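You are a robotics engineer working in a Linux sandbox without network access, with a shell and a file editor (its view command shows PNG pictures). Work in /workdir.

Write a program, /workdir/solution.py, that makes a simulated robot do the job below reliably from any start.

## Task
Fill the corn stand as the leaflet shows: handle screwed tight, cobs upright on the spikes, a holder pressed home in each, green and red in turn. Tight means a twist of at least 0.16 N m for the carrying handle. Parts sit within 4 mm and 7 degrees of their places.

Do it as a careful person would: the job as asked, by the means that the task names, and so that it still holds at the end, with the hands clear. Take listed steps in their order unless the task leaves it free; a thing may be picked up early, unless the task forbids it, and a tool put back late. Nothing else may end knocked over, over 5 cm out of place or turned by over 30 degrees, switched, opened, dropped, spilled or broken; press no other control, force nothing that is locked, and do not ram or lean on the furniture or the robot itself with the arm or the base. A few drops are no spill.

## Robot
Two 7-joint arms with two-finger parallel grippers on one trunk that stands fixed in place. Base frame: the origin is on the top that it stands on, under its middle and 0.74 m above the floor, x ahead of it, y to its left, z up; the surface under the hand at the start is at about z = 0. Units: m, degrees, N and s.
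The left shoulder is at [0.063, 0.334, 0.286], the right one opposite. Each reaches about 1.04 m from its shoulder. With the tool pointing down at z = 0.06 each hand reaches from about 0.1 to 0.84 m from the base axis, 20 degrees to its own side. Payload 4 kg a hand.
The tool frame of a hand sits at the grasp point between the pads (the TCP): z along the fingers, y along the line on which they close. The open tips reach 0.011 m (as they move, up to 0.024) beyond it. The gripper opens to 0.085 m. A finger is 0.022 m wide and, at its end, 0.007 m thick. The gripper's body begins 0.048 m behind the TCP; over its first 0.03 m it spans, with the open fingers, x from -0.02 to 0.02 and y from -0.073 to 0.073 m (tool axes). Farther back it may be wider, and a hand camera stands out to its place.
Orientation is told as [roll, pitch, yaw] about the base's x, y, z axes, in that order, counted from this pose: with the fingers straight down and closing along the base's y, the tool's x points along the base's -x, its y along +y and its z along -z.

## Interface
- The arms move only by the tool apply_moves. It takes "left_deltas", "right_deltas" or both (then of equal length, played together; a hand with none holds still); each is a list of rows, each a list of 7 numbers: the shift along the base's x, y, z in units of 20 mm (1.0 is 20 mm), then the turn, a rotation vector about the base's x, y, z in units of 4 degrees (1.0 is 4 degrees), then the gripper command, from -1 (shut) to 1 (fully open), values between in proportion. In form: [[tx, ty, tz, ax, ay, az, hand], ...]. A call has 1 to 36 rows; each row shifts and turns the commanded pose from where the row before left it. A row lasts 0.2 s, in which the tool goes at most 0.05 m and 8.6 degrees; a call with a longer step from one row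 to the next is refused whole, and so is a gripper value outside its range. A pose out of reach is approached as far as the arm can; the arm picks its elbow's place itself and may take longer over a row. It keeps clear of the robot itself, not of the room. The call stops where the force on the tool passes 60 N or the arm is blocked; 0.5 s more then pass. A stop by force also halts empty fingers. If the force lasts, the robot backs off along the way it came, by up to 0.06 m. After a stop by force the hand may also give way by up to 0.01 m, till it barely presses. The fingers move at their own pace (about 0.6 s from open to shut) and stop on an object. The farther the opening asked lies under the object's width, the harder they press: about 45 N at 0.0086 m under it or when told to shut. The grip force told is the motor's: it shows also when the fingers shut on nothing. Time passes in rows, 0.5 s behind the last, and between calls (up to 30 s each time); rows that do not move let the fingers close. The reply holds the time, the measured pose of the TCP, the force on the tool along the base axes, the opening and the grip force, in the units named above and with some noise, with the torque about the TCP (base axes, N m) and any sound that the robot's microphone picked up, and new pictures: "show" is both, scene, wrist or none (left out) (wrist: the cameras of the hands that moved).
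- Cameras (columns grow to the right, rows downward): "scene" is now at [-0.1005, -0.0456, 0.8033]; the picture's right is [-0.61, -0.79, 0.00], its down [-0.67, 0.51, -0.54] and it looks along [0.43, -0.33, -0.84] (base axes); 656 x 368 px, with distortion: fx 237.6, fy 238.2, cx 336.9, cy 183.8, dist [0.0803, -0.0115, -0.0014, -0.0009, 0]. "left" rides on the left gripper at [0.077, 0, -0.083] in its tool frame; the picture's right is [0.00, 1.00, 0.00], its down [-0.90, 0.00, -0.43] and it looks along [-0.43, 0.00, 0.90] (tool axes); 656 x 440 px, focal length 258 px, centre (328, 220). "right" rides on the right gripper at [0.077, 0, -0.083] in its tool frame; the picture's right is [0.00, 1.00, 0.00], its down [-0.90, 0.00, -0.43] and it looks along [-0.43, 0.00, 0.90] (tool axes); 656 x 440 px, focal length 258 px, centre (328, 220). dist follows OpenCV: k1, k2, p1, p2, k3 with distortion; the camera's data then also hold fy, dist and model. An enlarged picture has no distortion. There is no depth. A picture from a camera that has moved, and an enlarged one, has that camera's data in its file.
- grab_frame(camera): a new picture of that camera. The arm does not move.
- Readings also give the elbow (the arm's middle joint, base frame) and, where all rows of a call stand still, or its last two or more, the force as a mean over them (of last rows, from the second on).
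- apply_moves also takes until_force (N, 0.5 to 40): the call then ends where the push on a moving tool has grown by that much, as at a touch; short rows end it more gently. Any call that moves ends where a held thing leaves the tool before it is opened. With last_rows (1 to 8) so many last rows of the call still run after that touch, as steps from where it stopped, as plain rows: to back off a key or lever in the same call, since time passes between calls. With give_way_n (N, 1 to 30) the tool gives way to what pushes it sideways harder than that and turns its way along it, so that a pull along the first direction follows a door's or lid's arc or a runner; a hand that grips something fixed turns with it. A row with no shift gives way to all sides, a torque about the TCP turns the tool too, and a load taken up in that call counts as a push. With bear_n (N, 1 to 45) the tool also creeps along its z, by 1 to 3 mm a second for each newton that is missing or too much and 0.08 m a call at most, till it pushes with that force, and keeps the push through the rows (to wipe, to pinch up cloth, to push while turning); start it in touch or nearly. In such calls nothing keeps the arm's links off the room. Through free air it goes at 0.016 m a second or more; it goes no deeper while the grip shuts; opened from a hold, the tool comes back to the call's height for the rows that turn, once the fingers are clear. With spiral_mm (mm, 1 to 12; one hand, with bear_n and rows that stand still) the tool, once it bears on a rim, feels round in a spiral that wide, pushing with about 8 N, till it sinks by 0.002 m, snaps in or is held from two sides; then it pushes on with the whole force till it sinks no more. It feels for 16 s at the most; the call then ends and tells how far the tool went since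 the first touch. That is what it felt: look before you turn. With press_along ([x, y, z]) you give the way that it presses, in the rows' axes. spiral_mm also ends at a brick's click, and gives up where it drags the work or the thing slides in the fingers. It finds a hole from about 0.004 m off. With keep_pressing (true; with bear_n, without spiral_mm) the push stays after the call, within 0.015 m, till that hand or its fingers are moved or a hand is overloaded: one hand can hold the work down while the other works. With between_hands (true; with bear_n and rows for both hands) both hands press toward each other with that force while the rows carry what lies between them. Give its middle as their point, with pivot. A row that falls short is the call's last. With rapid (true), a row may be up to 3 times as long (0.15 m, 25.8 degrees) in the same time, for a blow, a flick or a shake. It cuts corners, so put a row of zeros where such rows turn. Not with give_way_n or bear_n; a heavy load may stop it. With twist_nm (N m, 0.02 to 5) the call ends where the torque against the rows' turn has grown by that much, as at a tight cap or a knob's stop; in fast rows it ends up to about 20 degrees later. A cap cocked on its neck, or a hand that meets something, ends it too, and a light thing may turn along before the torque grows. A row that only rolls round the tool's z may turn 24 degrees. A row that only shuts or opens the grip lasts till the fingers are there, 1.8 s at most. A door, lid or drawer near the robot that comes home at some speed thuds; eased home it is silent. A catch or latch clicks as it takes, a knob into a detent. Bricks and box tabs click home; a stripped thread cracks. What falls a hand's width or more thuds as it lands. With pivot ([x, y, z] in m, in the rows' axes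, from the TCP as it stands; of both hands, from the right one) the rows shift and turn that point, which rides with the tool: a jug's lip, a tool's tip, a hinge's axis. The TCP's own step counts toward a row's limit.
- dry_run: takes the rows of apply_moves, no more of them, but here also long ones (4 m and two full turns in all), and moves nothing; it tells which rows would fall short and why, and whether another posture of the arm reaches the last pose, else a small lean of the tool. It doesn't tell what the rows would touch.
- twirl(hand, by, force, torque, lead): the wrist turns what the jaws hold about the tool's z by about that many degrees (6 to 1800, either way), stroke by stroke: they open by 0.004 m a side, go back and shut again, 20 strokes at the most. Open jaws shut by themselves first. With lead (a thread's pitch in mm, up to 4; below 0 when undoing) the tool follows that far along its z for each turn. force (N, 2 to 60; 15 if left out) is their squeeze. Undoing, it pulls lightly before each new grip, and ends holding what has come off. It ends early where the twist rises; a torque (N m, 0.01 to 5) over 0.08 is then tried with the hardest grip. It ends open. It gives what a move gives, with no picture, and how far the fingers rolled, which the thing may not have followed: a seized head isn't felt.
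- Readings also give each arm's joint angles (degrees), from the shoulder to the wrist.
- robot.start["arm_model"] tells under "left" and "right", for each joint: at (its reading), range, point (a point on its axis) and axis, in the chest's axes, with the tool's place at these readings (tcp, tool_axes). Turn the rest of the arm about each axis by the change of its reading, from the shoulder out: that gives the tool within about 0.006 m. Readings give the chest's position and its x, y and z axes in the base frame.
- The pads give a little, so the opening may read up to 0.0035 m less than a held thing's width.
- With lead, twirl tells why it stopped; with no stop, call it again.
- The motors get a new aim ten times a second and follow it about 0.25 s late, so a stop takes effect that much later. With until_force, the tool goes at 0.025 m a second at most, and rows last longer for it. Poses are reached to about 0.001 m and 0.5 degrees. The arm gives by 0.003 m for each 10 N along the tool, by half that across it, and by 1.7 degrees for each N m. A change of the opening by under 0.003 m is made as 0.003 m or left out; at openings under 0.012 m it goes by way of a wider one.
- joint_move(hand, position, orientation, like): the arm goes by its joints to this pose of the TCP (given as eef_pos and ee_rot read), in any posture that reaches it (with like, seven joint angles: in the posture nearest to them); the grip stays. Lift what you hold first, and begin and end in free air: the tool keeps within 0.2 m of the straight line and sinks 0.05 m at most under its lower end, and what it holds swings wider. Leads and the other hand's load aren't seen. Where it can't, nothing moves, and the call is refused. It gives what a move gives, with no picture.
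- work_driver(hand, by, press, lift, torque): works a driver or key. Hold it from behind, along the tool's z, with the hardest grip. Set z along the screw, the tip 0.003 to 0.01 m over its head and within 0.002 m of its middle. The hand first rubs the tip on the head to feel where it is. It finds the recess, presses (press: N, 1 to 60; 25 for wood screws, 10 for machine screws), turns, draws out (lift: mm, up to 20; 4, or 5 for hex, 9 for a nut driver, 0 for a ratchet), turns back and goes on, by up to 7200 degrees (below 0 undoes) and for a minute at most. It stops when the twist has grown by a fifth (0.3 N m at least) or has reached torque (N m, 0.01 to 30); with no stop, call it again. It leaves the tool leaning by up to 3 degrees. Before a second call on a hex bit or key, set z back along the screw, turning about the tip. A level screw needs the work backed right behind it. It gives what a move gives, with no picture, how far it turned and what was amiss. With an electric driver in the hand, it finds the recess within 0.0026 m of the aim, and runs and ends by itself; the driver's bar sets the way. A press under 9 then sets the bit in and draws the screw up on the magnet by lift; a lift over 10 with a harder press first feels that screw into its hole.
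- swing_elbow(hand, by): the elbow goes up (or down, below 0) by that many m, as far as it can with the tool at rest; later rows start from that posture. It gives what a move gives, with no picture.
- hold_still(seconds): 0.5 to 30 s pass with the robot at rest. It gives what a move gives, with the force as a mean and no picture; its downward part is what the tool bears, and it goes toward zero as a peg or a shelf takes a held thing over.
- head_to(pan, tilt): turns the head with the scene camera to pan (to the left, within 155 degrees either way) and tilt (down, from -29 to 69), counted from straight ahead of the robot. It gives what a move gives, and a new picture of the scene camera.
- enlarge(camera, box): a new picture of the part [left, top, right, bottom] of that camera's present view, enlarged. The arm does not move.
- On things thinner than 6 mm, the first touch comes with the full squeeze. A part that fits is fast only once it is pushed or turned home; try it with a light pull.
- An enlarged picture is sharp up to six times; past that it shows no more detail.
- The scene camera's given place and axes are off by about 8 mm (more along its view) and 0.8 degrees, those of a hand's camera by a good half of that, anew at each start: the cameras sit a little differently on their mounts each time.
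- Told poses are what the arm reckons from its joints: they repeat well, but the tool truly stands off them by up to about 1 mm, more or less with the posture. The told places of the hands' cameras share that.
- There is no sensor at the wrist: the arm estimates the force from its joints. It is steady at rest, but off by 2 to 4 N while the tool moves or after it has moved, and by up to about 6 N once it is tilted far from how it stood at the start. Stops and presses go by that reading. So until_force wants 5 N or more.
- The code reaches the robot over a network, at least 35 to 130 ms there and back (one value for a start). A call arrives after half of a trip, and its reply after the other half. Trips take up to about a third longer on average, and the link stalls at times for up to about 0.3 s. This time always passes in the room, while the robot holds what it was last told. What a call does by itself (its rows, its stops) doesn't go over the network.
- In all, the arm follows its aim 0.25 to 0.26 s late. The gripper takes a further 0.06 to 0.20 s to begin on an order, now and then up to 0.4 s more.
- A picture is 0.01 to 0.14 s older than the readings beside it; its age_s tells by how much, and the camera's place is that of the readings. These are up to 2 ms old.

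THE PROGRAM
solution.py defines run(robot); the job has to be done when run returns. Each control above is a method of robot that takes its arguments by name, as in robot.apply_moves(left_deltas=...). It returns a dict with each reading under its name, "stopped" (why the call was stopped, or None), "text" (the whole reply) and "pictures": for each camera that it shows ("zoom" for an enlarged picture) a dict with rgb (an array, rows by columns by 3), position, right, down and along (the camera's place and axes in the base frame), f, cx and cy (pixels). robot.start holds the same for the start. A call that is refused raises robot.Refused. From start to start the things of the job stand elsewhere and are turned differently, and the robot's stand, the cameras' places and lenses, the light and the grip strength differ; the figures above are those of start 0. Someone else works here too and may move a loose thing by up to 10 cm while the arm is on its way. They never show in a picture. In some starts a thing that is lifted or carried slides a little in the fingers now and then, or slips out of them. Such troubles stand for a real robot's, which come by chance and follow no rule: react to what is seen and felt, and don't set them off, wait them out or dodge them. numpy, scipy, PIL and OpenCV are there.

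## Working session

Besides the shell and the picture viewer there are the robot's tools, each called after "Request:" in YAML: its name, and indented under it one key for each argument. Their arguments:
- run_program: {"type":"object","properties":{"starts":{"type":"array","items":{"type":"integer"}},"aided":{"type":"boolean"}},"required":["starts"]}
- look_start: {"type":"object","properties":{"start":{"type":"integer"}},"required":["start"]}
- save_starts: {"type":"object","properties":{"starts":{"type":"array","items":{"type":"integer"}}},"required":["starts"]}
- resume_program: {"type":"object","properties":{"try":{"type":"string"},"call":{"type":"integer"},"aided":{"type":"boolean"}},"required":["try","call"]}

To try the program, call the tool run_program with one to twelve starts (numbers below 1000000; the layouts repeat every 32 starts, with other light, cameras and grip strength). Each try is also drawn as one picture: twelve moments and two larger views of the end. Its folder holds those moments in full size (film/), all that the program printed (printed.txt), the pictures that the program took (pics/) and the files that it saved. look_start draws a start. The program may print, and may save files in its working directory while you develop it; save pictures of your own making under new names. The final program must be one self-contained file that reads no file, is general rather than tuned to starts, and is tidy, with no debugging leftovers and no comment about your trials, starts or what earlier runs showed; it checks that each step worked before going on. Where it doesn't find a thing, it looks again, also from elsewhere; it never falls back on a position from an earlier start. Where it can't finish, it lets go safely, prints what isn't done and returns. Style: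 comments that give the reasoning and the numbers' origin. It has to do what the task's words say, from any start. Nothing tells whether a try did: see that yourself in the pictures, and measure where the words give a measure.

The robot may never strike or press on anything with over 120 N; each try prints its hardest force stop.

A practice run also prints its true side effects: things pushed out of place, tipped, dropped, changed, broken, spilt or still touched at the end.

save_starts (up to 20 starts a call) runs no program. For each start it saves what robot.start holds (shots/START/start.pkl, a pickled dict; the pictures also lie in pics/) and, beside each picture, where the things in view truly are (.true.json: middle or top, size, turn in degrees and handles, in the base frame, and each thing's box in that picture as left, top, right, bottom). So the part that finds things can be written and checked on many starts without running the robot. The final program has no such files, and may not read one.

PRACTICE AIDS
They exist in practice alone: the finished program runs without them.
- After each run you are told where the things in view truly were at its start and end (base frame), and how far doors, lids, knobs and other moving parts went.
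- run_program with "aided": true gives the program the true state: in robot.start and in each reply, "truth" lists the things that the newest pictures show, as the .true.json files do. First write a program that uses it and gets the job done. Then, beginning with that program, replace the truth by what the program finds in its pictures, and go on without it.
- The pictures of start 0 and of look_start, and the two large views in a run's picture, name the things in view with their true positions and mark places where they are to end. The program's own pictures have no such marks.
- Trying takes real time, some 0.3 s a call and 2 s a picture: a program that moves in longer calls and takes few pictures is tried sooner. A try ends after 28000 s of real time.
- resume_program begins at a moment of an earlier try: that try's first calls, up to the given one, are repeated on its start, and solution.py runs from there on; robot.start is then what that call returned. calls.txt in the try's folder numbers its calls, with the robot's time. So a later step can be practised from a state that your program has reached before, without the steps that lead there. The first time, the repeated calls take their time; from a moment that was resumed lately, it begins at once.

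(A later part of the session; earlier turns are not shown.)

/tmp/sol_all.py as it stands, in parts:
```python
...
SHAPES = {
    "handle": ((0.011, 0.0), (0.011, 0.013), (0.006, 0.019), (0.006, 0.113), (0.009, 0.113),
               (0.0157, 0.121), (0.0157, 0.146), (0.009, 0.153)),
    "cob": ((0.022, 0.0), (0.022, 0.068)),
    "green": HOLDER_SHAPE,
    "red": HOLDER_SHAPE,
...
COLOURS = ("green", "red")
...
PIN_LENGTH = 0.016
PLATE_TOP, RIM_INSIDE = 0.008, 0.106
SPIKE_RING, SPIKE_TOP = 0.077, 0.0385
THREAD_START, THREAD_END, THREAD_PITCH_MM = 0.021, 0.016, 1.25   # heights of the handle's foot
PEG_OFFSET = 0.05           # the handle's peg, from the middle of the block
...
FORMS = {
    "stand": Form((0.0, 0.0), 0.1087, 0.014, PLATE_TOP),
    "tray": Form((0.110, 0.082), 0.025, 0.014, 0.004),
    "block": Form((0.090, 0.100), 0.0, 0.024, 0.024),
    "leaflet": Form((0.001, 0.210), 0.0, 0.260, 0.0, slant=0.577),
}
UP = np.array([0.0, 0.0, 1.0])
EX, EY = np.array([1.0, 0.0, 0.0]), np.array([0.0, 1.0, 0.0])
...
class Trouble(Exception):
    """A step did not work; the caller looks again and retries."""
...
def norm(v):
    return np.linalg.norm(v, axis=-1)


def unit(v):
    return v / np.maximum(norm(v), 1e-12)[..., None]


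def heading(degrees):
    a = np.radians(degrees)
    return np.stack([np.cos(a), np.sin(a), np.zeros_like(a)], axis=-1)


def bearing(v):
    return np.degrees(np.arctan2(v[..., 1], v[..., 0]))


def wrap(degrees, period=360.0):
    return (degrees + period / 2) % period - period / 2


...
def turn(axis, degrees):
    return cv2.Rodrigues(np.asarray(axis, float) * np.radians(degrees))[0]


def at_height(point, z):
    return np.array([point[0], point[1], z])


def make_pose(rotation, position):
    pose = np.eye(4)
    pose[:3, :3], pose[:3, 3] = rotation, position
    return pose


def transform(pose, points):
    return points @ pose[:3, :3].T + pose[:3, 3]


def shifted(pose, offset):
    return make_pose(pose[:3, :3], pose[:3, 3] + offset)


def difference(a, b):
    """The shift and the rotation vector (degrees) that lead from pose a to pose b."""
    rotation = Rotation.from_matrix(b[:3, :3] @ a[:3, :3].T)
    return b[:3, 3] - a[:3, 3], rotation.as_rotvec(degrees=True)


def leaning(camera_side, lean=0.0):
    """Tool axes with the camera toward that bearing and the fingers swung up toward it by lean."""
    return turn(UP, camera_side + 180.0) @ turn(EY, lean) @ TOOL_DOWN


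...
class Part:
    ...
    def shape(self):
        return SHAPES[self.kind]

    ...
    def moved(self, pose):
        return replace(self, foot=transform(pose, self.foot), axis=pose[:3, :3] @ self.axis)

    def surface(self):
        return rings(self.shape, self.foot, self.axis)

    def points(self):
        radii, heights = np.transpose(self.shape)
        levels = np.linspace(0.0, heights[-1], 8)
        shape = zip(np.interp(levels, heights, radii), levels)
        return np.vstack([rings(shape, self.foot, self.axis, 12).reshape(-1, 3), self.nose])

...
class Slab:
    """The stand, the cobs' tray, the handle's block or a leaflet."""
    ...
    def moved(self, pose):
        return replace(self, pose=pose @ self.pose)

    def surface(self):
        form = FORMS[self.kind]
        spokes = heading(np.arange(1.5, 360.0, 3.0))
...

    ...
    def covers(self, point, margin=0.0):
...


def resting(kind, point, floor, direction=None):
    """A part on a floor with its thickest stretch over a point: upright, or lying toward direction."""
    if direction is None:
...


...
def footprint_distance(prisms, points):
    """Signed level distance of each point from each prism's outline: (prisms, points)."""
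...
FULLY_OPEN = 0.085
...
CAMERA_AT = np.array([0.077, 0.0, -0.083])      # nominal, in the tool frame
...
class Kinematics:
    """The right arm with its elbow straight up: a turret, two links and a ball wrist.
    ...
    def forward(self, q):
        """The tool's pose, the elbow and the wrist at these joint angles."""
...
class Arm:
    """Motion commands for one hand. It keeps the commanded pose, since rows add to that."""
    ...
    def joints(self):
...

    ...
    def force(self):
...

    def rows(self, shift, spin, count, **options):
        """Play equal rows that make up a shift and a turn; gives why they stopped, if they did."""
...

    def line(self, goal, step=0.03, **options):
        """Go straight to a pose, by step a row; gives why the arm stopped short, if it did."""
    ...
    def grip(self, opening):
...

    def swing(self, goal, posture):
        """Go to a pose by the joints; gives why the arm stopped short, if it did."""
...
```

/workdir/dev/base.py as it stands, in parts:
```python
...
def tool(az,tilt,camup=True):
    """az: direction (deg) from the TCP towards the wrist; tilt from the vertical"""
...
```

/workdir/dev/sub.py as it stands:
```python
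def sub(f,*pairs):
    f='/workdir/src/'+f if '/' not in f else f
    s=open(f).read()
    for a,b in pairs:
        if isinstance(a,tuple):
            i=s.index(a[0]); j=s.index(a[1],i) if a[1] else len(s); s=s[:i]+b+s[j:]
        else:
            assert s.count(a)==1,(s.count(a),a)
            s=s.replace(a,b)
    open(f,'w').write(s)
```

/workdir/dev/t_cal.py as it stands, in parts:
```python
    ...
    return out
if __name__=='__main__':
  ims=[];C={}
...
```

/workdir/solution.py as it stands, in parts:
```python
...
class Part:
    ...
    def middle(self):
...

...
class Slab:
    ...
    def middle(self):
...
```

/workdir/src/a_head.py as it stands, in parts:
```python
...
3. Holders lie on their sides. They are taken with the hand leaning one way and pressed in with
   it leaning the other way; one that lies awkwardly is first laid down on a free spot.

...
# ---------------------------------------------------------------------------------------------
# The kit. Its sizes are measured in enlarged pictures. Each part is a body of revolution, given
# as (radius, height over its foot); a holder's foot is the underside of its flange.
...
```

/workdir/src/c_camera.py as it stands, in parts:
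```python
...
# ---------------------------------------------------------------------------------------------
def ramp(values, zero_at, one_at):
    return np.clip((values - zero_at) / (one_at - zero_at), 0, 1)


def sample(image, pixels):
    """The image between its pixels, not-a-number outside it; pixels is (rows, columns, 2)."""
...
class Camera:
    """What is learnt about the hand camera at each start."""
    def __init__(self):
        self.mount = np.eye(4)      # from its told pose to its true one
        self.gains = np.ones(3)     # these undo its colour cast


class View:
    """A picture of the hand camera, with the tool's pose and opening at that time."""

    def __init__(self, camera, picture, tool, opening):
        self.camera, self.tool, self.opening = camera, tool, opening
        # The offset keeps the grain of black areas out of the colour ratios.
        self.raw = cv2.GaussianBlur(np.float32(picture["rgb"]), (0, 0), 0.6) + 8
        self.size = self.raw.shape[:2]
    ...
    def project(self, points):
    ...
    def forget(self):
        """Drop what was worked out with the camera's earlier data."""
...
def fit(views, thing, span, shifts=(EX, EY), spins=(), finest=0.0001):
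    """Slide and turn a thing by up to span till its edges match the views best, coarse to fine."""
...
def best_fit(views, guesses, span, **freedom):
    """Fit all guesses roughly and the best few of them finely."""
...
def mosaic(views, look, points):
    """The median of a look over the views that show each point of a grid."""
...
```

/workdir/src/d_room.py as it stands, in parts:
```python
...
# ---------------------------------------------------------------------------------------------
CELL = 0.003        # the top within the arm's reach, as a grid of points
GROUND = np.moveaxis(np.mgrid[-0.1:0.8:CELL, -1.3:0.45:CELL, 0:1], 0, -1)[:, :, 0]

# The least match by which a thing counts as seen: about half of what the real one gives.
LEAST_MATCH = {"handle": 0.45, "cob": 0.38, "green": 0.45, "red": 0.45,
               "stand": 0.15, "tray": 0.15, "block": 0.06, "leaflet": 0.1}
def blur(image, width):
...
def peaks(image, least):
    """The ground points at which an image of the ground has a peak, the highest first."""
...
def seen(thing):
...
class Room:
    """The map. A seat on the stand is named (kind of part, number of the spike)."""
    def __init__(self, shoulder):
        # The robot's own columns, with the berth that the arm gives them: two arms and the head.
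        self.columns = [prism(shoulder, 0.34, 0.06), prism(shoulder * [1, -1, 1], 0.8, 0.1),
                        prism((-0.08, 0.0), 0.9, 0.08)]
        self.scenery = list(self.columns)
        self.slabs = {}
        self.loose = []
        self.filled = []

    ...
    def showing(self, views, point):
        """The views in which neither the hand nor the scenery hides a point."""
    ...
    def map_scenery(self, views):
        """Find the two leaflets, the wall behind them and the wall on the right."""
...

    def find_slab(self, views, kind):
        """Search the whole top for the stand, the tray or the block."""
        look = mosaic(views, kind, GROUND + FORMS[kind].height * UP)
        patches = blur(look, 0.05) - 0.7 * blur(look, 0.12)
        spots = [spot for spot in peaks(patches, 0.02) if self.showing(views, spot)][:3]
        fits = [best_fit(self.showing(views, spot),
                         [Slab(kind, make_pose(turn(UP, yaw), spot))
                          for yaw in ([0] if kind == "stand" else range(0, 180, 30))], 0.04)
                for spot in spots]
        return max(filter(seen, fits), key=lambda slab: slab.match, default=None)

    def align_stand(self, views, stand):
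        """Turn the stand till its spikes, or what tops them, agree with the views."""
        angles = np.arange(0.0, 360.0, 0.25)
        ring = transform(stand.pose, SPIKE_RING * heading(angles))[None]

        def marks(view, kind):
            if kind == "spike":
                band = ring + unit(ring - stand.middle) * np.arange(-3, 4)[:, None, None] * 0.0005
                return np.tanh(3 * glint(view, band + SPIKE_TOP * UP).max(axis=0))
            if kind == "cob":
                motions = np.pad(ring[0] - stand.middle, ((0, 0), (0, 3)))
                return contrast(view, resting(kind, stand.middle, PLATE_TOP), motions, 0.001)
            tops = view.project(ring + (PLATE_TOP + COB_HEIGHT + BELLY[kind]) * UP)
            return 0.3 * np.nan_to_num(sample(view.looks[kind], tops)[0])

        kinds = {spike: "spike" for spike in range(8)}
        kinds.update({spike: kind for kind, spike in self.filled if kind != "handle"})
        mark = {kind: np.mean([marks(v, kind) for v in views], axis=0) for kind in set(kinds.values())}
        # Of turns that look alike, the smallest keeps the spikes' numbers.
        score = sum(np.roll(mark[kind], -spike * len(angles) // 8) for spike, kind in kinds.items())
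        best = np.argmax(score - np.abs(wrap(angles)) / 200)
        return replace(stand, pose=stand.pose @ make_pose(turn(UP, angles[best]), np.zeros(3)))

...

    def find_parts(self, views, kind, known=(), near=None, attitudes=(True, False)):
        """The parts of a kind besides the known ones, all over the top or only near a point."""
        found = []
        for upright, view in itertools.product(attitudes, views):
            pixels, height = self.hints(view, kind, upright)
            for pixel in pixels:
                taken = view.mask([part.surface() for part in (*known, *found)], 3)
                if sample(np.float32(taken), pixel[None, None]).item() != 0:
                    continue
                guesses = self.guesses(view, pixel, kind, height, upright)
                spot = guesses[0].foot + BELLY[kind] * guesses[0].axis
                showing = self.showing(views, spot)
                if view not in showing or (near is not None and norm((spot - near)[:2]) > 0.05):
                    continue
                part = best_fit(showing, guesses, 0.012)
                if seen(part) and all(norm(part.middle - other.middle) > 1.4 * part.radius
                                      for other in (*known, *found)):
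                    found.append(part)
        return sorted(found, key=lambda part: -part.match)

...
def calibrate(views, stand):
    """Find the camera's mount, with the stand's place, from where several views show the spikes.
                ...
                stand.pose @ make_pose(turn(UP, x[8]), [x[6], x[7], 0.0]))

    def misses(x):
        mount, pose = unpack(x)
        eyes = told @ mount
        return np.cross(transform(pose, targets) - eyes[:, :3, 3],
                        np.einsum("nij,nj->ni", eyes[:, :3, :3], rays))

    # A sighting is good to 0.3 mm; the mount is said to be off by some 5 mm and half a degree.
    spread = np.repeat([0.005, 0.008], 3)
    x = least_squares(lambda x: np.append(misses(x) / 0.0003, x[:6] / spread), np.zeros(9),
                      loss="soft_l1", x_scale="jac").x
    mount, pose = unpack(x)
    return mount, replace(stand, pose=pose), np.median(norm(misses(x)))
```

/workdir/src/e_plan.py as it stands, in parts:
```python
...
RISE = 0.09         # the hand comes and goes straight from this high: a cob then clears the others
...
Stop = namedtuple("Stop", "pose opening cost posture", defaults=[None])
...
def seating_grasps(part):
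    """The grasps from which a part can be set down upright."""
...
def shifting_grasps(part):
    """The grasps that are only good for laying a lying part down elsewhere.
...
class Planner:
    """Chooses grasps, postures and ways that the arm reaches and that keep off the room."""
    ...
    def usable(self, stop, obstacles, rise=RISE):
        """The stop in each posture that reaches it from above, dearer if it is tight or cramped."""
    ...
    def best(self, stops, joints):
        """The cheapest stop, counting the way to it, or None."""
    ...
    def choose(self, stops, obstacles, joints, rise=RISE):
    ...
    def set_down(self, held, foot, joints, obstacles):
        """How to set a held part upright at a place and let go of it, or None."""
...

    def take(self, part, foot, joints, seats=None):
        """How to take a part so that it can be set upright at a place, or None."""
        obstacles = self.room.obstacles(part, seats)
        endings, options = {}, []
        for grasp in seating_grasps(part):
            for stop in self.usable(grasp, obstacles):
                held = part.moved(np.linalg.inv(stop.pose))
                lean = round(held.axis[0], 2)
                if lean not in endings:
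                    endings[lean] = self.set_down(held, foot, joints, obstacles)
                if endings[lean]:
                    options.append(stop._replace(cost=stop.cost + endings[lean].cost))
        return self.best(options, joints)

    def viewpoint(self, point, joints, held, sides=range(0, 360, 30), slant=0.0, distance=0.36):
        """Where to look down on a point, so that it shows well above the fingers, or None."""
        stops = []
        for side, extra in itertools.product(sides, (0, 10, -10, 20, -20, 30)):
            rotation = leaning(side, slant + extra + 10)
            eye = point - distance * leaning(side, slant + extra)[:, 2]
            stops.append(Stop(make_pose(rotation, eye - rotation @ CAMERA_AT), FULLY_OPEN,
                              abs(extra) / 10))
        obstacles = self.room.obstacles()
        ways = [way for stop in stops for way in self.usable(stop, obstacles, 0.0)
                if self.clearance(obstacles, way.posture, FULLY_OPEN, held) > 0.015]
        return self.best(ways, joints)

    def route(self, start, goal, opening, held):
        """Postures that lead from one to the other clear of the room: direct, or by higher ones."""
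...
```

View /tmp/a40.png

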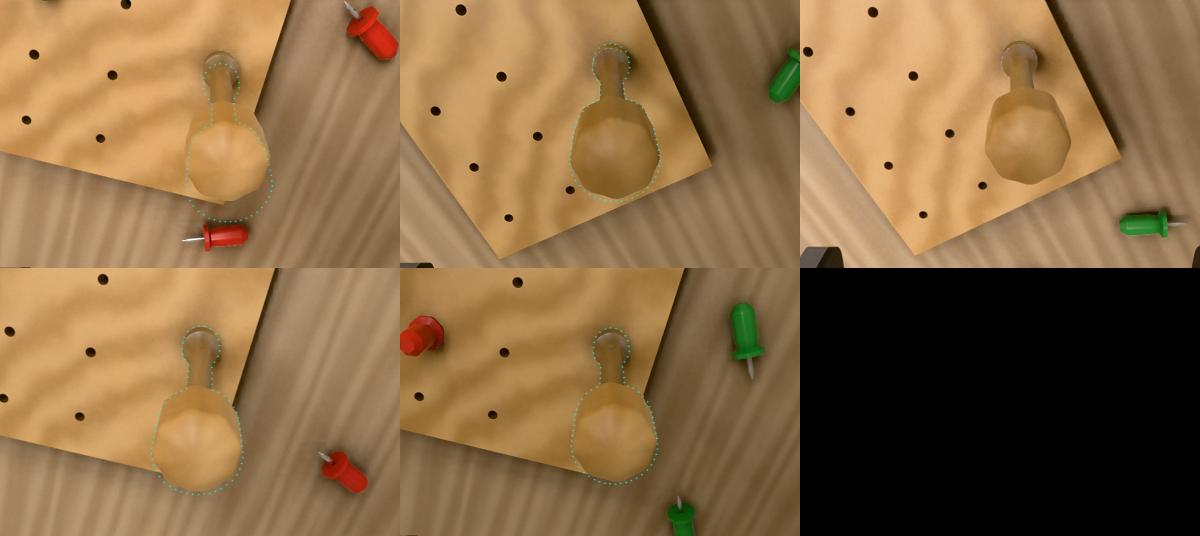

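```bash
cd /workdir && cat > src/f_job.py <<'E'
# ---------------------------------------------------------------------------------------------
# The job
# ---------------------------------------------------------------------------------------------
HANDLE_SEAT = ("handle", 0)
COB_SEATS = [("cob", spike) for spike in range(8)]
HOLDER_SEATS = [(COLOURS[spike % 2], spike) for spike in range(8)]
ALL_SEATS = [HANDLE_SEAT, *COB_SEATS, *HOLDER_SEATS]

TOUCH = 9.0         # N: about twice the error of the force reading while the tool moves
TWIST = 0.26        # N m: the 0.16 asked for, with room for the error of that reading
PUSH = {"handle": 6.0, "cob": 20.0, "green": 45.0, "red": 45.0}     # push fits take up to 45 N
# How far over its place a part is stopped if it misses the stud's, its own or the cob's bore.
MOUTH = {"handle": 0.011, "cob": SPIKE_TOP - PLATE_TOP, "green": PIN_LENGTH, "red": PIN_LENGTH}


def needed(plan, what):
    if plan is None:
        raise Trouble("found no " + what)
    return plan


def around(thing, margin):
    """Points that frame a thing with a level margin."""
    return np.array([thing.surface() + margin * way for way in (EX, EY, -EX, -EY)])


class Job:
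    def __init__(self, robot):
        self.robot = robot
        self.arm = Arm(robot, "right")
        self.kinematics = Kinematics(robot.start)
        self.room = Room(self.kinematics.shoulder)
        self.planner = Planner(self.kinematics, self.room)
        self.camera = Camera()
        self.first_view = self.view_of(robot.start["pictures"]["right"])
        self.calibrated = False
        self.held = None        # the part in the fingers, in the tool frame
        self.grasp = None       # where it was taken

    # ---- Moving ------------------------------------------------------------------------------
    def check_hold(self, stopped=None):
        if self.held and ("left the tool" in (stopped or "") or self.arm.opening < 0.008):
            kind, self.held = self.held.kind, None
            raise Trouble(f"the {kind} part slipped out of the fingers")

    def check_arrival(self, stopped):
        self.check_hold(stopped)
        if stopped or norm(difference(self.arm.aim, self.arm.pose)[0]) > 0.004:
            self.arm.aim = self.arm.pose
            raise Trouble(stopped or "the arm fell short")

    def is_over(self, stop, rise=RISE):
        """Whether only a small correction is left to the pose over a stop."""
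        shift, _ = difference(self.arm.aim, shifted(stop.pose, rise * UP))
        return norm(shift) < 0.02 and np.abs(stop.posture - self.arm.joints).max() < 20

    def travel(self, stop, rise=RISE):
        """Go to the pose over a stop."""
        goal = shifted(stop.pose, rise * UP)
        if self.is_over(stop, rise):
            return self.check_arrival(self.arm.line(goal))
        way = self.planner.route(self.arm.joints, stop.posture, self.arm.opening, self.held)
        for q in way[:-1]:
            self.check_arrival(self.arm.swing(self.kinematics.forward(q)[0], q))
        self.check_arrival(self.arm.swing(goal, stop.posture))

    def lower(self, goal):
        """Go down to a pose, slowly at the end; gives whether a touch ended the move before."""
        for pose, step in ((shifted(goal, 0.02 * UP), 0.005), (goal, 0.002)):
            if pose[2, 3] < self.arm.aim[2, 3]:
                stopped = self.arm.line(pose, step, until_force=TOUCH)
                self.check_hold(stopped)
                if stopped:
                    return True
        return False

    def rise(self, height=RISE):
        self.check_arrival(self.arm.line(shifted(self.arm.aim, height * UP), 0.012))

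    def press(self, force, unloaded, **options):
        """Push straight down with a force, then ease off till the hand barely presses."""
        still = np.zeros(3)
        self.arm.rows(still, still, 8, bear_n=force, press_along=[0, 0, -1], **options)
        for _ in range(5):
            load = self.arm.force[2] - unloaded[2]
            if load < 6:
                break
            # The arm gives by 0.15 to 0.3 mm for each newton, so this never turns into a pull.
            self.arm.rows(0.00015 * load * UP, still, 2)
        self.arm.aim = self.arm.pose

    def let_go(self, opening):
        self.held = None
        self.arm.grip(opening)
        self.rise()

    def park_left_arm(self):
        """Fold the left arm over its own base, above everything on the top and out of the way."""
        left = Arm(self.robot, "left")
        base = self.kinematics.shoulder * [1, -1, 0]
        rotation, position = left.aim[:3, :3], left.aim[:3, 3]
        swung = turn(UP, 20 - bearing(position - base)) @ rotation
        for goal in (make_pose(rotation, at_height(position, 0.38)),
                     make_pose(swung, at_height(base + 0.36 * heading(20), 0.38))):
            if left.line(goal, 0.045) or norm(difference(goal, left.pose)[0]) > 0.05:
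                raise Trouble("the left arm is not out of the way")

    # ---- Looking -----------------------------------------------------------------------------
    def view_of(self, picture):
        return View(self.camera, picture, self.arm.pose, self.arm.opening)

    def look(self, points=None):
        """A picture of the hand camera: whole, or enlarged to these points."""
        if points is None:
            return self.view_of(self.robot.grab_frame(camera="right")["pictures"]["right"])
        # The camera rides on the tool, so any earlier view tells where in the picture a point is.
        first = self.first_view
        pixels = first.project(transform(first.tool @ np.linalg.inv(self.arm.pose),
                                         points.reshape(-1, 3)))
        box = np.clip([pixels.min(axis=0) - 12, pixels.max(axis=0) + 12], 0, first.size[::-1])
        reply = self.robot.enlarge(camera="right", box=box.astype(int).ravel().tolist())
        return self.view_of(reply["pictures"]["zoom"])

    def survey(self):
        """Pictures of the whole top from an arc over it; each repeat is from other places."""
        self.arm.grip(FULLY_OPEN)
        repeat = self.planner.failures
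        sides = np.array([50, 20, -10, -40, -65, -90]) + 11 * (repeat % 2)
        radius = (0.46, 0.46, 0.54, 0.36)[repeat % 4]
        places = list(zip(sides, itertools.cycle((10, 25))))
        views = []
        for side, lean in places[::1 if self.arm.joints[0] > -20 else -1]:
            rotation = leaning(side, lean)
            eye = at_height(self.kinematics.shoulder + radius * heading(side), 0.5)
            place = Stop(make_pose(rotation, eye - rotation @ CAMERA_AT), FULLY_OPEN, 0.0)
            stop = self.planner.choose([place], self.room.obstacles(), np.zeros(7), 0.0)
            if stop:
                self.travel(stop, 0.0)
                views.append(self.look())
        return views

    def map_room(self):
        """Find everything anew. The first time, the camera has to be calibrated for it."""
        views = self.survey()
        if not self.calibrated:
            self.camera.balance(views)
            self.room.map_furniture(views)
            self.room.map_parts(views, ALL_SEATS[:1])
            self.calibrate_camera(views)
        self.room.map_furniture(views)
        self.room.map_parts(views, ALL_SEATS)

    def calibrate_camera(self, survey):
        """Look at the stand from all round; near views tell the camera's place, far ones its turn."""
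        stand, close = self.room.stand, []
        outward = bearing(stand.middle - self.kinematics.shoulder)
        for side, slant, nearest in ((-110, 15, 0.22), (-50, -10, 0.22), (0, 20, 0.36),
                                     (50, -10, 0.22), (110, 15, 0.22)):
            sides = outward + side + np.array([0, -15, 15])
            stops = (self.planner.viewpoint(stand.middle, self.arm.joints, None, sides, slant,
                                            nearest + more) for more in (0.0, 0.05, 0.1, 0.15))
            stop = next(filter(None, stops), None)
            if stop:
                self.travel(stop, 0.0)
                close.append(self.look(stand.surface()))
        farthest = max(needed(close or None, "view of the stand"), key=lambda view: view.eye[2])
        local = fit([farthest], stand, 0.03, shifts=(EX, EY, UP))
        yaw = wrap(bearing(self.room.align_stand([farthest], local).pose[:3, 0]), 45)
        stand = replace(stand, pose=make_pose(turn(UP, yaw), stand.middle))
        # The second round finds the spikes that the first one took for hidden by the fingers.
        for _ in range(2):
            self.camera.mount, stand, miss = calibrate(
                close + self.room.showing(survey, stand.middle), stand)
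            for view in close + survey:
                view.forget()
        if miss > 0.0008:
            self.camera.mount = np.eye(4)
            raise Trouble("the views of the stand disagree")
        self.room.slabs["stand"], self.calibrated = stand, True

    def inspect_stand(self):
        """Measure the stand from straight above; gives that view."""
        for _ in range(3):
            stand = self.room.stand
            stop = self.planner.viewpoint(stand.middle, self.arm.joints, self.held)
            self.travel(needed(stop, "view of the stand"), 0.0)
            view = self.look(around(stand, 0.015))
            found = fit([view], stand, 0.009)
            if seen(found):
                self.room.slabs["stand"] = self.room.align_stand([view], found)
                return view
            self.room.place_slab([self.look()], "stand")
        raise Trouble("the stand doesn't show")

    def shows_seated(self, view, seat):
        """Whether a view from above has the part in its seat; the task allows 4 mm."""
        wanted = self.room.seated(seat)
        found = fit([view], wanted, 0.006)
        return seen(found) and norm(found.foot - wanted.foot) < 0.003

    def look_again(self, part):
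        """Measure a loose part from just over it."""
        view = self.look(around(part, 0.02))
        if part.kind == "handle":
            # Its knob has the block's colour from here, so this view only tells that it is there.
            found = replace(part, match=fit([view], part, 0.002).match)
        else:
            found = best_fit([view], [part], 0.009)
        if not seen(found):
            raise Trouble(f"the {part.kind} part is not where it was seen")
        self.room.loose[self.room.loose.index(part)] = found
        return found

    def measure_held(self):
        """See how the part sits in the fingers. It can slide and swivel only along the pads."""
        part = self.held.moved(self.arm.pose)
        view = self.look(around(part, 0.012))
        x, y, z = view.tool[:3, :3].T
        found = fit([view], part, 0.009, shifts=(x, z), spins=(y,))
        if part.kind in COLOURS and seen(found):
            self.held = found.moved(np.linalg.inv(view.tool))

    def locate_seat(self, seat):
        """Where a part's foot is to go, seen from over it; None if the stand is not as mapped."""
        kind, spike = seat
        below = self.room.seated(("cob", spike)) if kind in COLOURS else self.room.stand
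        found = fit([self.look(around(below, 0.012))], below, 0.009)
        offset = found.middle - below.middle
        if not seen(found) or norm(offset) > 0.003:
            return None
        return self.room.seated(seat).foot + offset * (kind in COLOURS)

    # ---- Handling ----------------------------------------------------------------------------
    def pick(self, part, plan):
        """Take a part up, with the grasp that plan gives for it as it is seen last."""
        grasp = needed(plan(part), "grasp")
        for _ in range(3):
            self.arm.grip(grasp.opening)
            self.travel(grasp)
            part = self.look_again(part)
            grasp = needed(plan(part), "grasp")
            if self.is_over(grasp):
                break
        self.arm.jaws = grasp.opening
        self.travel(grasp)
        if self.lower(grasp.pose) and self.arm.pose[2, 3] > grasp.pose[2, 3] + 0.002:
            raise Trouble("the hand met something on its way down")
        self.arm.grip(0.0)
        # The pads have centred the part and turned it square to them.
        held, flat = part.moved(np.linalg.inv(self.arm.pose)), np.array([1, 0, 1])
        self.held = replace(held, foot=held.foot * flat, axis=unit(held.axis * flat))
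        self.grasp = grasp
        self.room.loose.remove(part)
        self.check_hold()
        self.rise()
        return part

    def put_down(self, stop):
        self.travel(stop)
        self.lower(stop.pose)
        self.let_go(stop.opening)

    def shift(self, part):
        """Put a part that can't be seated from where it is on a free spot."""
        if part.kind in COLOURS and not part.upright:
            part = self.pick(part, lambda p: self.planner.shifting(p, self.arm.joints))
            stop = self.planner.lay_down(part, self.grasp, self.arm.joints)
        else:
            spot = self.room.free_spots()[0]
            self.pick(part, lambda p: self.planner.take(p, spot, self.arm.joints))
            stop = self.planner.set_down(self.held, spot, self.arm.joints, self.room.obstacles())
        placed = self.held.moved(needed(stop, "free spot").pose)
        self.put_down(stop)
        self.travel(needed(self.planner.viewpoint(placed.middle, self.arm.joints, None), "view"), 0.0)
        found = self.room.find_parts([self.look(around(placed, 0.06))], part.kind, self.room.loose)
        self.room.loose.append(needed(next(iter(found), None), "part where it was put down"))

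    def insert(self, seat):
        """Carry the held part over its seat and push it in."""
        kind, misses = seat[0], 0

        def plan(foot):
            stop = self.planner.set_down(self.held, foot, self.arm.joints, self.room.obstacles())
            return needed(stop, "way into the seat")

        for _ in range(7):
            self.travel(plan(self.room.seated(seat).foot))
            foot = self.locate_seat(seat)
            if foot is None:
                self.inspect_stand()
                continue
            self.measure_held()
            stop = plan(foot)
            if not self.is_over(stop):
                continue
            self.travel(stop)
            unloaded = self.arm.force
            self.lower(stop.pose)
            if self.arm.pose[2, 3] - stop.pose[2, 3] < MOUTH[kind] - 0.003:
                self.press(PUSH[kind], unloaded)
                return stop
            misses += 1
            self.rise(stop.pose[2, 3] + RISE - self.arm.aim[2, 3])
            self.inspect_stand()
        raise Trouble(f"the {kind} part doesn't go into its seat")

    def screw_tight(self):
        """Turn the handle till the twist is there. Its thread is about four turns long."""
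        self.held = None
        for _ in range(5):
            self.arm.reading = self.robot.twirl(hand="right", by=720, force=30, torque=TWIST,
                                                lead=THREAD_PITCH_MM)
            self.arm.aim, self.arm.jaws = self.arm.pose, self.arm.opening
            if "torque asked" in self.arm.reading["text"]:
                return
        raise Trouble("the handle doesn't get tight")

    # ---- The steps ---------------------------------------------------------------------------
    def fill(self, seat):
        """Bring a loose part of the right kind into a seat, and see that it is there."""
        kind = seat[0]

        def plan(part):
            return self.planner.take(part, self.room.seated(seat).foot, self.arm.joints)

        def candidates():
            parts = [part for part in self.room.loose if part.kind == kind]
            return sorted(needed(parts or None, kind + " part"), key=self.planner.awkwardness)

        part = next(filter(plan, candidates()), None)
        if part is None:
            self.shift(candidates()[0])
            part = self.room.loose[-1]
        self.pick(part, plan)
        stop = self.insert(seat)
        if kind == "handle":
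            self.screw_tight()
        self.let_go(stop.opening)
        self.room.filled.append(seat)
        if not self.shows_seated(self.inspect_stand(), seat):
            self.room.filled.remove(seat)
            raise Trouble(f"the {kind} part doesn't show in its seat")

    def free_holders(self):
        """Move the holders that the hand could not get at once the cobs stand beside them."""
        for part in list(self.room.loose):
            if (part.kind in COLOURS and self.room.stand.covers(part.middle, -0.08)
                    and self.planner.awkwardness(part, ALL_SEATS) > 4
                    and self.planner.shifting(part, self.arm.joints)):
                self.shift(part)

    def far_first(self, seats):
        """The hand reaches in from the robot's side, so the near seats are filled last."""
        shoulder = self.kinematics.shoulder
        return sorted(seats, key=lambda seat: -norm(self.room.seated(seat).foot - shoulder))

    def back_off(self):
        """Get the hand clear and empty; what it still holds goes back where it was taken."""
        if not self.held:
            self.arm.grip(max(self.arm.jaws, min(self.arm.opening + 0.008, FULLY_OPEN)))
        self.arm.line(shifted(self.arm.aim, np.clip(0.3 - self.arm.aim[2, 3], 0, RISE) * UP), 0.012)
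        if self.held and self.arm.opening > 0.008:
            self.put_down(self.grasp)
        self.held = None

    def persist(self, step, *arguments):
        """Do a step; after any trouble, back off, find everything anew and do it again."""
        for self.planner.failures in range(8):
            try:
                if self.planner.failures:
                    self.back_off()
                    if step != self.map_room:
                        self.map_room()
                return step(*arguments)
            except (Trouble, self.robot.Refused) as trouble:
                print("Trouble:", trouble)
        raise Trouble("giving up")

    def work(self):
        self.park_left_arm()
        self.persist(self.map_room)
        self.persist(self.fill, HANDLE_SEAT)
        self.persist(self.free_holders)
        for seat in self.far_first(COB_SEATS) + self.far_first(HOLDER_SEATS):
            self.persist(self.fill, seat)


def run(robot):
    job = Job(robot)
    try:
        job.work()
        print("Done.")
    except Trouble as trouble:
        print("Not done:", trouble, [seat for seat in ALL_SEATS if seat not in job.room.filled])
E
cd dev && python - <<'E'
from sub import sub
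sub('c_camera.py',('''        self.gains = np.ones(3)     # these undo its colour cast
''','''        self.gains = np.ones(3)     # these undo its colour cast

    def balance(self, views):
        """Set the gains by the bare top, which fills most of the views round the arm's base."""
        logs = np.log([sample(view.raw, view.project(GROUND[20:230:3, 130:330:3])) for view in views])
        cast = np.nanmedian((logs - logs[..., 1:2]).reshape(-1, 3), axis=0)
        self.gains = np.exp([0.19, 0.0, -0.29] - cast)      # its wood, beside white paper
        for view in views:
            view.forget()
'''),
('''def ramp(values''','''CELL = 0.003        # the top within the arm's reach, as a grid of points
GROUND = np.moveaxis(np.mgrid[-0.1:0.8:CELL, -1.3:0.45:CELL, 0:1], 0, -1)[:, :, 0]


def ramp(values'''))
sub('d_room.py',('''CELL = 0.003        # the top within the arm's reach, as a grid of points
GROUND = np.moveaxis(np.mgrid[-0.1:0.8:CELL, -1.3:0.45:CELL, 0:1], 0, -1)[:, :, 0]

''',''),
('''        self.scenery = list(self.columns)
        self.slabs = {}
''','''        self.shoulder = shoulder
        self.scenery = list(self.columns)
        self.slabs = {}
'''),
(('    def find_slab(','    def align_stand'),'''    def place_slab(self, views, kind):
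        """Search all the top that the arm works on for the stand, the tray or the block."""
        look = mosaic(views, kind, GROUND + FORMS[kind].height * UP)
        patches = (blur(look, 0.05) - 0.7 * blur(look, 0.12)) * (norm(GROUND - self.shoulder) < 0.8)
        spots = [spot for spot in peaks(patches, 0.02) if self.showing(views, spot)][:3]
        rotations = [turn(UP, yaw) for yaw in range(0, 180, 30)]
        if kind == "stand":     # its round rim tells no turn
            rotations = [self.stand.pose[:3, :3] if kind in self.slabs else np.eye(3)]
        fits = [best_fit(self.showing(views, spot),
                         [Slab(kind, make_pose(rotation, spot)) for rotation in rotations], 0.04)
                for spot in spots]
        if not any(map(seen, fits)):
            raise Trouble("found no " + kind)
        self.slabs[kind] = max(fits, key=lambda slab: slab.match)

    def map_furniture(self, views):
        self.map_scenery(views)
        for kind in ("stand", "tray", "block"):
            self.place_slab(views, kind)

    def map_parts(self, views, seats):
        """Find the loose parts for those of these seats that are still empty."""
        seated = [self.seated(seat) for seat in self.filled]
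        self.loose = []
        for kind in SHAPES:
            count = sum(seat[0] == kind and seat not in self.filled for seat in seats)
            found = self.handle_on_peg(views) if count and kind == "handle" else []
            # Most likely, a holder lies and the others stand.
            for upright in (False,) if kind in COLOURS else (True, False):
                if len(found) < count:
                    found += self.find_parts(views, kind, seated + self.loose + found, [upright])
            self.loose += found[:count]

    def handle_on_peg(self, views):
        """The handle, if it is on the block, whose outline doesn't tell at which end the peg is."""
        block = self.slabs["block"]
        guesses = [resting("handle", transform(block.pose, offset * EX), FORMS["block"].floor)
                   for offset in (PEG_OFFSET, -PEG_OFFSET)]
        handle = best_fit(self.showing(views, block.middle) or views, guesses, 0.012)
        return [handle] * int(handle.match > 0.65)

    def free_spots(self):
        """Bare places between the things of the job, the roomiest at a handy reach first."""
        edges = np.vstack([slab.surface()[0] for slab in self.slabs.values()])
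        hull = cv2.convexHull(np.float32(edges[:, :2]))
        spots = np.array([spot for spot in GROUND[::8, ::8].reshape(-1, 3)
                          if cv2.pointPolygonTest(hull, spot[:2].tolist(), False) > 0])
        space = footprint_distance(self.obstacles(), spots).min(axis=0)
        reach = norm((spots - self.shoulder)[:, :2])
        order = np.argsort(ramp(space, 0.1, 0.0) + 2 * np.abs(reach - 0.38))
        return [spots[k] for k in order if space[k] > 0.04]

'''),
('''known=(), near=None, attitudes=(True, False)):
        """The parts of a kind besides the known ones, all over the top or only near a point."""''','''known, attitudes=(True, False)):
        """The parts of a kind besides the known ones, upright or lying, the best match first."""'''),
('''if view not in showing or (near is not None and norm((spot - near)[:2]) > 0.05):''','''if view not in showing:'''),
('''    # A sighting is good to 0.3 mm; the mount is said to be off by some 5 mm and half a degree.
    spread = np.repeat([0.005, 0.008], 3)
    x = least_squares(lambda x: np.append(misses(x) / 0.0003, x[:6] / spread), np.zeros(9),''','''    # A sighting is good to 0.4 pixels; the mount is said to be off by some 5 mm and half a degree.
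    error = 0.0015 * norm(told[:, :3, 3] - stand.middle)[:, None]
    spread = np.repeat([0.005, 0.008], 3)
    x = least_squares(lambda x: np.append(misses(x) / error, x[:6] / spread), np.zeros(9),'''))
sub('e_plan.py',('''    def viewpoint(''','''    def awkwardness(self, part, seats=None):
        """The cost of the best grasp from which a part could be seated."""
        obstacles = self.room.obstacles(part, seats)
        return min((stop.cost for grasp in seating_grasps(part)
                    for stop in self.usable(grasp, obstacles)), default=np.inf)

    def shifting(self, part, joints):
        """How to take a lying part in any way at all, or None."""
        return self.choose(shifting_grasps(part), self.room.obstacles(part), joints)

    def lay_down(self, part, grasp, joints):
        """Where to lay a part, as it lay in this grasp, so that it is easy to seat; or None."""
        obstacles, options = self.room.obstacles(), []
        for spot, yaw in itertools.product(self.room.free_spots()[:12], range(0, 360, 30)):
            rotation = turn(UP, yaw)
            below = at_height(part.middle, part.foot[2] - part.shape[0][0])
            motion = make_pose(rotation, spot - rotation @ below)
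            stops = list(self.usable(grasp._replace(pose=motion @ grasp.pose, cost=0.0), obstacles))
            later = self.awkwardness(part.moved(motion), ALL_SEATS) if stops else np.inf
            options += [stop._replace(cost=stop.cost + 2 * later) for stop in stops if later < 3]
        return self.best(options, joints)

    def viewpoint('''),
('''    def take(self, part, foot, joints, seats=None):''','''    def take(self, part, foot, joints):'''),
('''        obstacles = self.room.obstacles(part, seats)
        endings''','''        obstacles = self.room.obstacles(part)
        endings'''))
E
grep -h -i "twist\|twirl" /workdir/runs/00*/printed.txt | head -8; grep -h -o "stopped[^,]\{0,200\}" /workdir/runs/00*/printed.txt | sort | uniq -c | sort -rn | head
```

```text
twirl t 84.1 [0.3377, -0.3828, 0.1582] [0.1, 0.2, 179.4] F [0.9, -1.5, 0.0] T [0.11, 0.13, -0.06] op 0.046 0.0 q [-12.3, 9.6, -1.6, 128.2, 0.5, 41.9, 9.8] None {}
twirl t 146.0 [0.3375, -0.3826, 0.156] [-1.0, 0.0, 63.9] F [1.5, -0.8, 1.6] T [0.0, 0.15, -0.17] op 0.0467 0.0 q [50.0, 20.3, 77.2, 130.7, -27.6, 47.0, -70.5] the twist at the wrist rose to the torque asked for {}
   >> ['right_mean force: [1.43, -0.53, 1.62]', 'fingers rolled: 683.0', 'strokes: 6', 'stopped: the twist at the wrist rose to the torque asked for']
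      3 stopped in row 4 (right hand): the force on the tool passed its limit  {}
      2 stopped'
      2 stopped in row 4 (right hand): the force on the tool passed its limit at 67 N (the readings are from after the stop); the commanded pose is now the measured one']
      2 stopped in row 15 (right hand): the force on the tool changed by as much as was asked; the commanded pose now lies on the row's line
      1 stopped: the twist at the wrist rose to the torque asked for']
      1 stopped in row 6 (right hand): the arm was blocked (forearm on somethi {}
      1 stopped in row 5 (right hand): the held thing left the tool; the comma {}
      1 stopped in row 26 (right hand): the arm was blocked (forearm on someth {}
      1 stopped in row 2 (right hand): the arm was blocked (forearm on somethi {}
      1 stopped (right hand): the arm was blocked (forearm on something outsid {}
```

```bash
cd /workdir && cat > dev/wrap.py <<'E'


# ======================= development wrapper =======================
import pickle, sys, time, traceback, copy
np.set_printoptions(precision=4, suppress=True, linewidth=200)
_run = run
_L = []; _F = []; _D = [0]; _J = []
def _fmt(x):
    if isinstance(x, Part): return '%s(%s %s m%.2f)' % (x.kind, (x.foot*1000).round(1), x.axis.round(3), x.match)
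    if isinstance(x, Slab): return '%s(%s %.1f m%.2f)' % (x.kind, (x.middle[:2]*1000).round(1), bearing(x.pose[:3, 0]), x.match)
    if isinstance(x, Stop): return 'Stop(%s z%s cam%.0f op%.0f c%.1f)' % ((x.pose[:3, 3]*1000).round(1), x.pose[:3, 2].round(2), bearing(x.pose[:3, 0]), x.opening*1000, x.cost)
    if isinstance(x, View): return 'view'
    if callable(x): return getattr(x, '__name__', '?')
    if isinstance(x, np.ndarray): return str((x[:3, 3]*1000).round(1)) if x.shape == (4, 4) else str(x) if x.size < 8 else '[..]'
    if isinstance(x, list): return '[%d]' % len(x)
    return str(x)
def _log(*a):
    _F[0].write('%6.0f %s%s\n' % (_J[0].arm.reading.get('t', 0) if _J else 0, ' '*_D[0], ' '.join(map(_fmt, a)))); _F[0].flush()
def _trace(name):
    f = getattr(Job, name)
    def g(self, *a, **k):
        big = name in _BIG
        if big: _log('>'+name, *a)
        _D[0] += 1
        try: r = f(self, *a, **k)
        except Exception as e:
            _D[0] -= 1; _log('!'+name, repr(e)[:200]); raise
        _D[0] -= 1
        arm = self.arm; extra = []
        if name in ('lower', 'press', 'rise', 'screw_tight'): extra = ['at', arm.pose, 'F', arm.force.round(0), 'op %.1f' % (arm.opening*1000)]
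        if name in ('measure_held', 'pick'): extra = ['held', self.held]
        if name in ('inspect_stand', 'calibrate_camera'): extra = [self.room.stand]
        if name == 'calibrate_camera': extra += [self.camera.mount]
        _log(name, *(() if big else a), '->', r, *extra)
        if name == 'map_room':
            for x in [*self.room.slabs.values(), *self.room.loose]: _log('     ', x)
        return r
    g.__name__ = name
    setattr(Job, name, g)
_BIG = ('fill', 'shift', 'insert', 'map_room', 'back_off', 'pick', 'press_home', 'tighten')
for _n in (*_BIG, 'lower', 'press', 'rise', 'calibrate_camera', 'inspect_stand', 'shows_seated', 'look_again', 'measure_held', 'locate_seat', 'screw_tight', 'put_down', 'travel'):
    if hasattr(Job, _n): _trace(_n)
_fit = fit
def fit(views, thing, *a, **k):
    r = _fit(views, thing, *a, **k); c = sys._getframe(1).f_code.co_name
    if hasattr(Job, c): _log('fit', c, r, 'd', ((r.middle-thing.middle)*1000).round(1))
    return r
class _Robot:
    def __init__(s, r): s.r = r; s.n = 0
    def __getattr__(s, k):
        f = getattr(s.r, k)
        if k in ('start', 'Refused'): return f
        def g(*a, **kw):
            s.n += 1
            r = f(*a, **kw)
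            if r.get('stopped') and 'as much as' not in r['stopped']: _log('STOP', k, r['stopped'][:150])
            snd = [l for l in r['text'].splitlines() if 'sound' in l.lower() or 'heard' in l.lower()]
            if snd: _log('SOUND', snd[0])
            if k == 'twirl' or 'spiral_mm' in kw: _log(k, ' | '.join(r['text'].splitlines()[-4:]))
            if k in ('grab_frame', 'enlarge'):
                J = _J[0]; fr = sys._getframe(1); st = []
                while fr: st.append(fr.f_code.co_name); fr = fr.f_back
                tag = [x for x in st if x != 'g'][1]
                _L.append(dict(tag=tag, call=s.n, tool=J.arm.pose, opening=J.arm.opening, truth=r.get('truth'), mount=J.camera.mount, gains=J.camera.gains,
                               held=J.held and vars(J.held), filled=list(J.room.filled), slabs={k: v.pose for k, v in J.room.slabs.items()}, loose=[vars(p) for p in J.room.loose], scenery=list(J.room.scenery), joints=J.arm.joints))
                _log('PIC', s.n, tag)
            return r
        return g
_init = Job.__init__
def _i(self, robot): _init(self, robot); _J[:] = [self]
Job.__init__ = _i
def run(robot):
    _F[:] = [open('log.txt', 'w')]; t = time.process_time()
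    try: _run(_Robot(robot))
    except Exception: traceback.print_exc(limit=-3, file=sys.stdout)
    pickle.dump(_L, open('log.pkl', 'wb'))
    print('t %.0f cpu %.0f pics %d' % (_J[0].arm.reading['t'], time.process_time()-t, len(_L)))
E
cat > mk.sh <<'E'
#!/bin/bash
cd /workdir; cat src/[a-f]_*.py dev/wrap.py "$@" > solution.py; python -c "import solution"
E
chmod +x mk.sh; ./mk.sh
```

```text
(no output)
```

Request:
run_program:
  starts: [34,39]
  aided: true

```text
start 34: the program ran to its end; ended at 831 s after 373 calls; force stops 0; side effects: none; picture: runs/014_start34/film.png
truly, at the start (base frame, m): corn stand middle [0.31, -0.37, 0.02], turned -90.0 degrees; corn cob middle [0.203, -0.042, 0.038], turned -89.0 degrees; corn cob middle [0.204, -0.11, 0.038], turned -49.0 degrees; corn cob middle [0.206, -0.178, 0.038], turned -9.0 degrees; corn cob middle [0.285, -0.041, 0.038], turned 31.0 degrees; corn cob middle [0.288, -0.177, 0.038], turned 71.0 degrees; corn cob middle [0.367, -0.039, 0.038], turned 111.0 degrees; corn cob middle [0.368, -0.107, 0.038], turned 151.0 degrees; corn cob middle [0.37, -0.175, 0.038], turned -169.0 degrees; carrying handle middle [0.37, -0.61, 0.101], turned 90.0 degrees; green corn holder middle [0.143, -0.463, 0.01], turned -147.0 degrees; green corn holder middle [0.513, -0.568, 0.01], turned -100.0 degrees; green corn holder middle [0.151, -0.686, 0.01], turned -122.0 degrees; green corn holder middle [0.128, -0.556, 0.01], turned -166.0 degrees; red corn holder middle [0.061, -0.519, 0.01], turned -101.0 degrees; red corn holder middle [0.152, -0.392, 0.01], turned 142.0 degrees
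truly, at the end (base frame, m): corn stand middle [0.31, -0.37, 0.02], turned -90.0 degrees; corn cob middle [0.309, -0.292, 0.042], turned -49.0 degrees; corn cob middle [0.254, -0.316, 0.042], turned -34.0 degrees; corn cob middle [0.188, -0.268, 0.034], turned 77.0 degrees; corn cob middle [0.31, -0.448, 0.042], turned -99.0 degrees; corn cob middle [0.254, -0.425, 0.042], turned 56.0 degrees; corn cob middle [0.364, -0.315, 0.042], turned 67.0 degrees; corn cob middle [0.387, -0.371, 0.042], turned 111.0 degrees; corn cob middle [0.364, -0.425, 0.042], turned 56.0 degrees; carrying handle middle [0.31, -0.37, 0.093], turned 92.0 degrees; green corn holder middle [0.143, -0.463, 0.01], turned -147.0 degrees; green corn holder middle [0.513, -0.568, 0.01], turned -100.0 degrees; green corn holder middle [0.151, -0.686, 0.01], turned -122.0 degrees; green corn holder middle [0.128, -0.556, 0.01], turned -166.0 degrees; red corn holder middle [0.061, -0.519, 0.01], turned -101.0 degrees; red corn holder middle [0.435, -0.554, 0.01], turned 139.0 degrees
Trouble: found no free spot
Trouble: found no free spot
Trouble: found no free spot
Trouble: the cob part slipped out of the fingers
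Trouble: found no grasp
Traceback (most recent call last):
  File "solution.py", line 1475, in fill
    self.shift(candidates()[0])
    ~~~~~~~~~~^^^^^^^^^^^^^^^^^
  File "solution.py", line 1562, in g
    try: r = f(self, *a, **k)
             ~^^^^^^^^^^^^^^^
  File "solution.py", line 1412, in shift
    spot = self.room.free_spots()[0]
           ~~~~~~~~~~~~~~~~~~~~~~^^^
IndexError: list index out of range
t 831 cpu 110 pics 83

start 39: the program ran to its end; ended at 702 s after 277 calls; force stops 0; side effects: corn holder5 is still touched; picture: runs/014_start39/film.png
truly, at the start (base frame, m): corn stand middle [0.31, -0.57, 0.02], turned -90.0 degrees; corn cob middle [0.274, -0.243, 0.038], turned -92.0 degrees; corn cob middle [0.271, -0.311, 0.038], turned -52.0 degrees; corn cob middle [0.268, -0.379, 0.038], turned -12.0 degrees; corn cob middle [0.356, -0.247, 0.038], turned 28.0 degrees; corn cob middle [0.35, -0.383, 0.038], turned 68.0 degrees; corn cob middle [0.438, -0.25, 0.038], turned 108.0 degrees; corn cob middle [0.435, -0.318, 0.038], turned 148.0 degrees; corn cob middle [0.432, -0.386, 0.038], turned -172.0 degrees; carrying handle middle [0.37, -0.81, 0.101], turned 90.0 degrees; green corn holder middle [0.139, -0.727, 0.01], turned -176.0 degrees; green corn holder middle [0.476, -0.609, 0.01], turned -121.0 degrees; green corn holder middle [0.167, -0.809, 0.01], turned 38.0 degrees; green corn holder middle [0.308, -0.954, 0.01], turned -55.0 degrees; red corn holder middle [0.465, -0.519, 0.01], turned -145.0 degrees; red corn holder middle [0.472, -0.691, 0.01], turned 73.0 degrees
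truly, at the end (base frame, m): corn stand middle [0.309, -0.569, 0.02], turned -90.0 degrees; corn cob middle [0.274, -0.243, 0.038], turned -92.0 degrees; corn cob middle [0.271, -0.311, 0.038], turned -52.0 degrees; corn cob middle [0.268, -0.379, 0.038], turned -12.0 degrees; corn cob middle [0.356, -0.247, 0.038], turned 28.0 degrees; corn cob middle [0.35, -0.383, 0.038], turned 68.0 degrees; corn cob middle [0.438, -0.25, 0.038], turned 108.0 degrees; corn cob middle [0.435, -0.318, 0.038], turned 148.0 degrees; corn cob middle [0.432, -0.386, 0.038], turned -172.0 degrees; carrying handle middle [0.309, -0.569, 0.093], turned 147.0 degrees; green corn holder middle [0.139, -0.727, 0.01], turned -176.0 degrees; green corn holder middle [0.476, -0.609, 0.01], turned -121.0 degrees; green corn holder middle [0.167, -0.809, 0.01], turned 38.0 degrees; red corn holder middle [0.449, -0.516, 0.01], turned 124.0 degrees; red corn holder middle [0.472, -0.691, 0.01], turned 73.0 degrees; red corn holder middle [0.157, -0.62, 0.1], turned 21.0 degrees
Trouble: found no free spot
Trouble: found no free spot
Trouble: found no free spot
Trouble: found no free spot
Trouble: found no free spot
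Trouble: found no free spot
Trouble: found no free spot
Trouble: found no free spot
Not done: giving up [('cob', 0), ('cob', 1), ('cob', 2), ('cob', 3), ('cob', 4), ('cob', 5), ('cob', 6), ('cob', 7), ('green', 0), ('red', 1), ('green', 2), ('red', 3), ('green', 4), ('red', 5), ('green', 6), ('red', 7)]
t 702 cpu 107 pics 68
```

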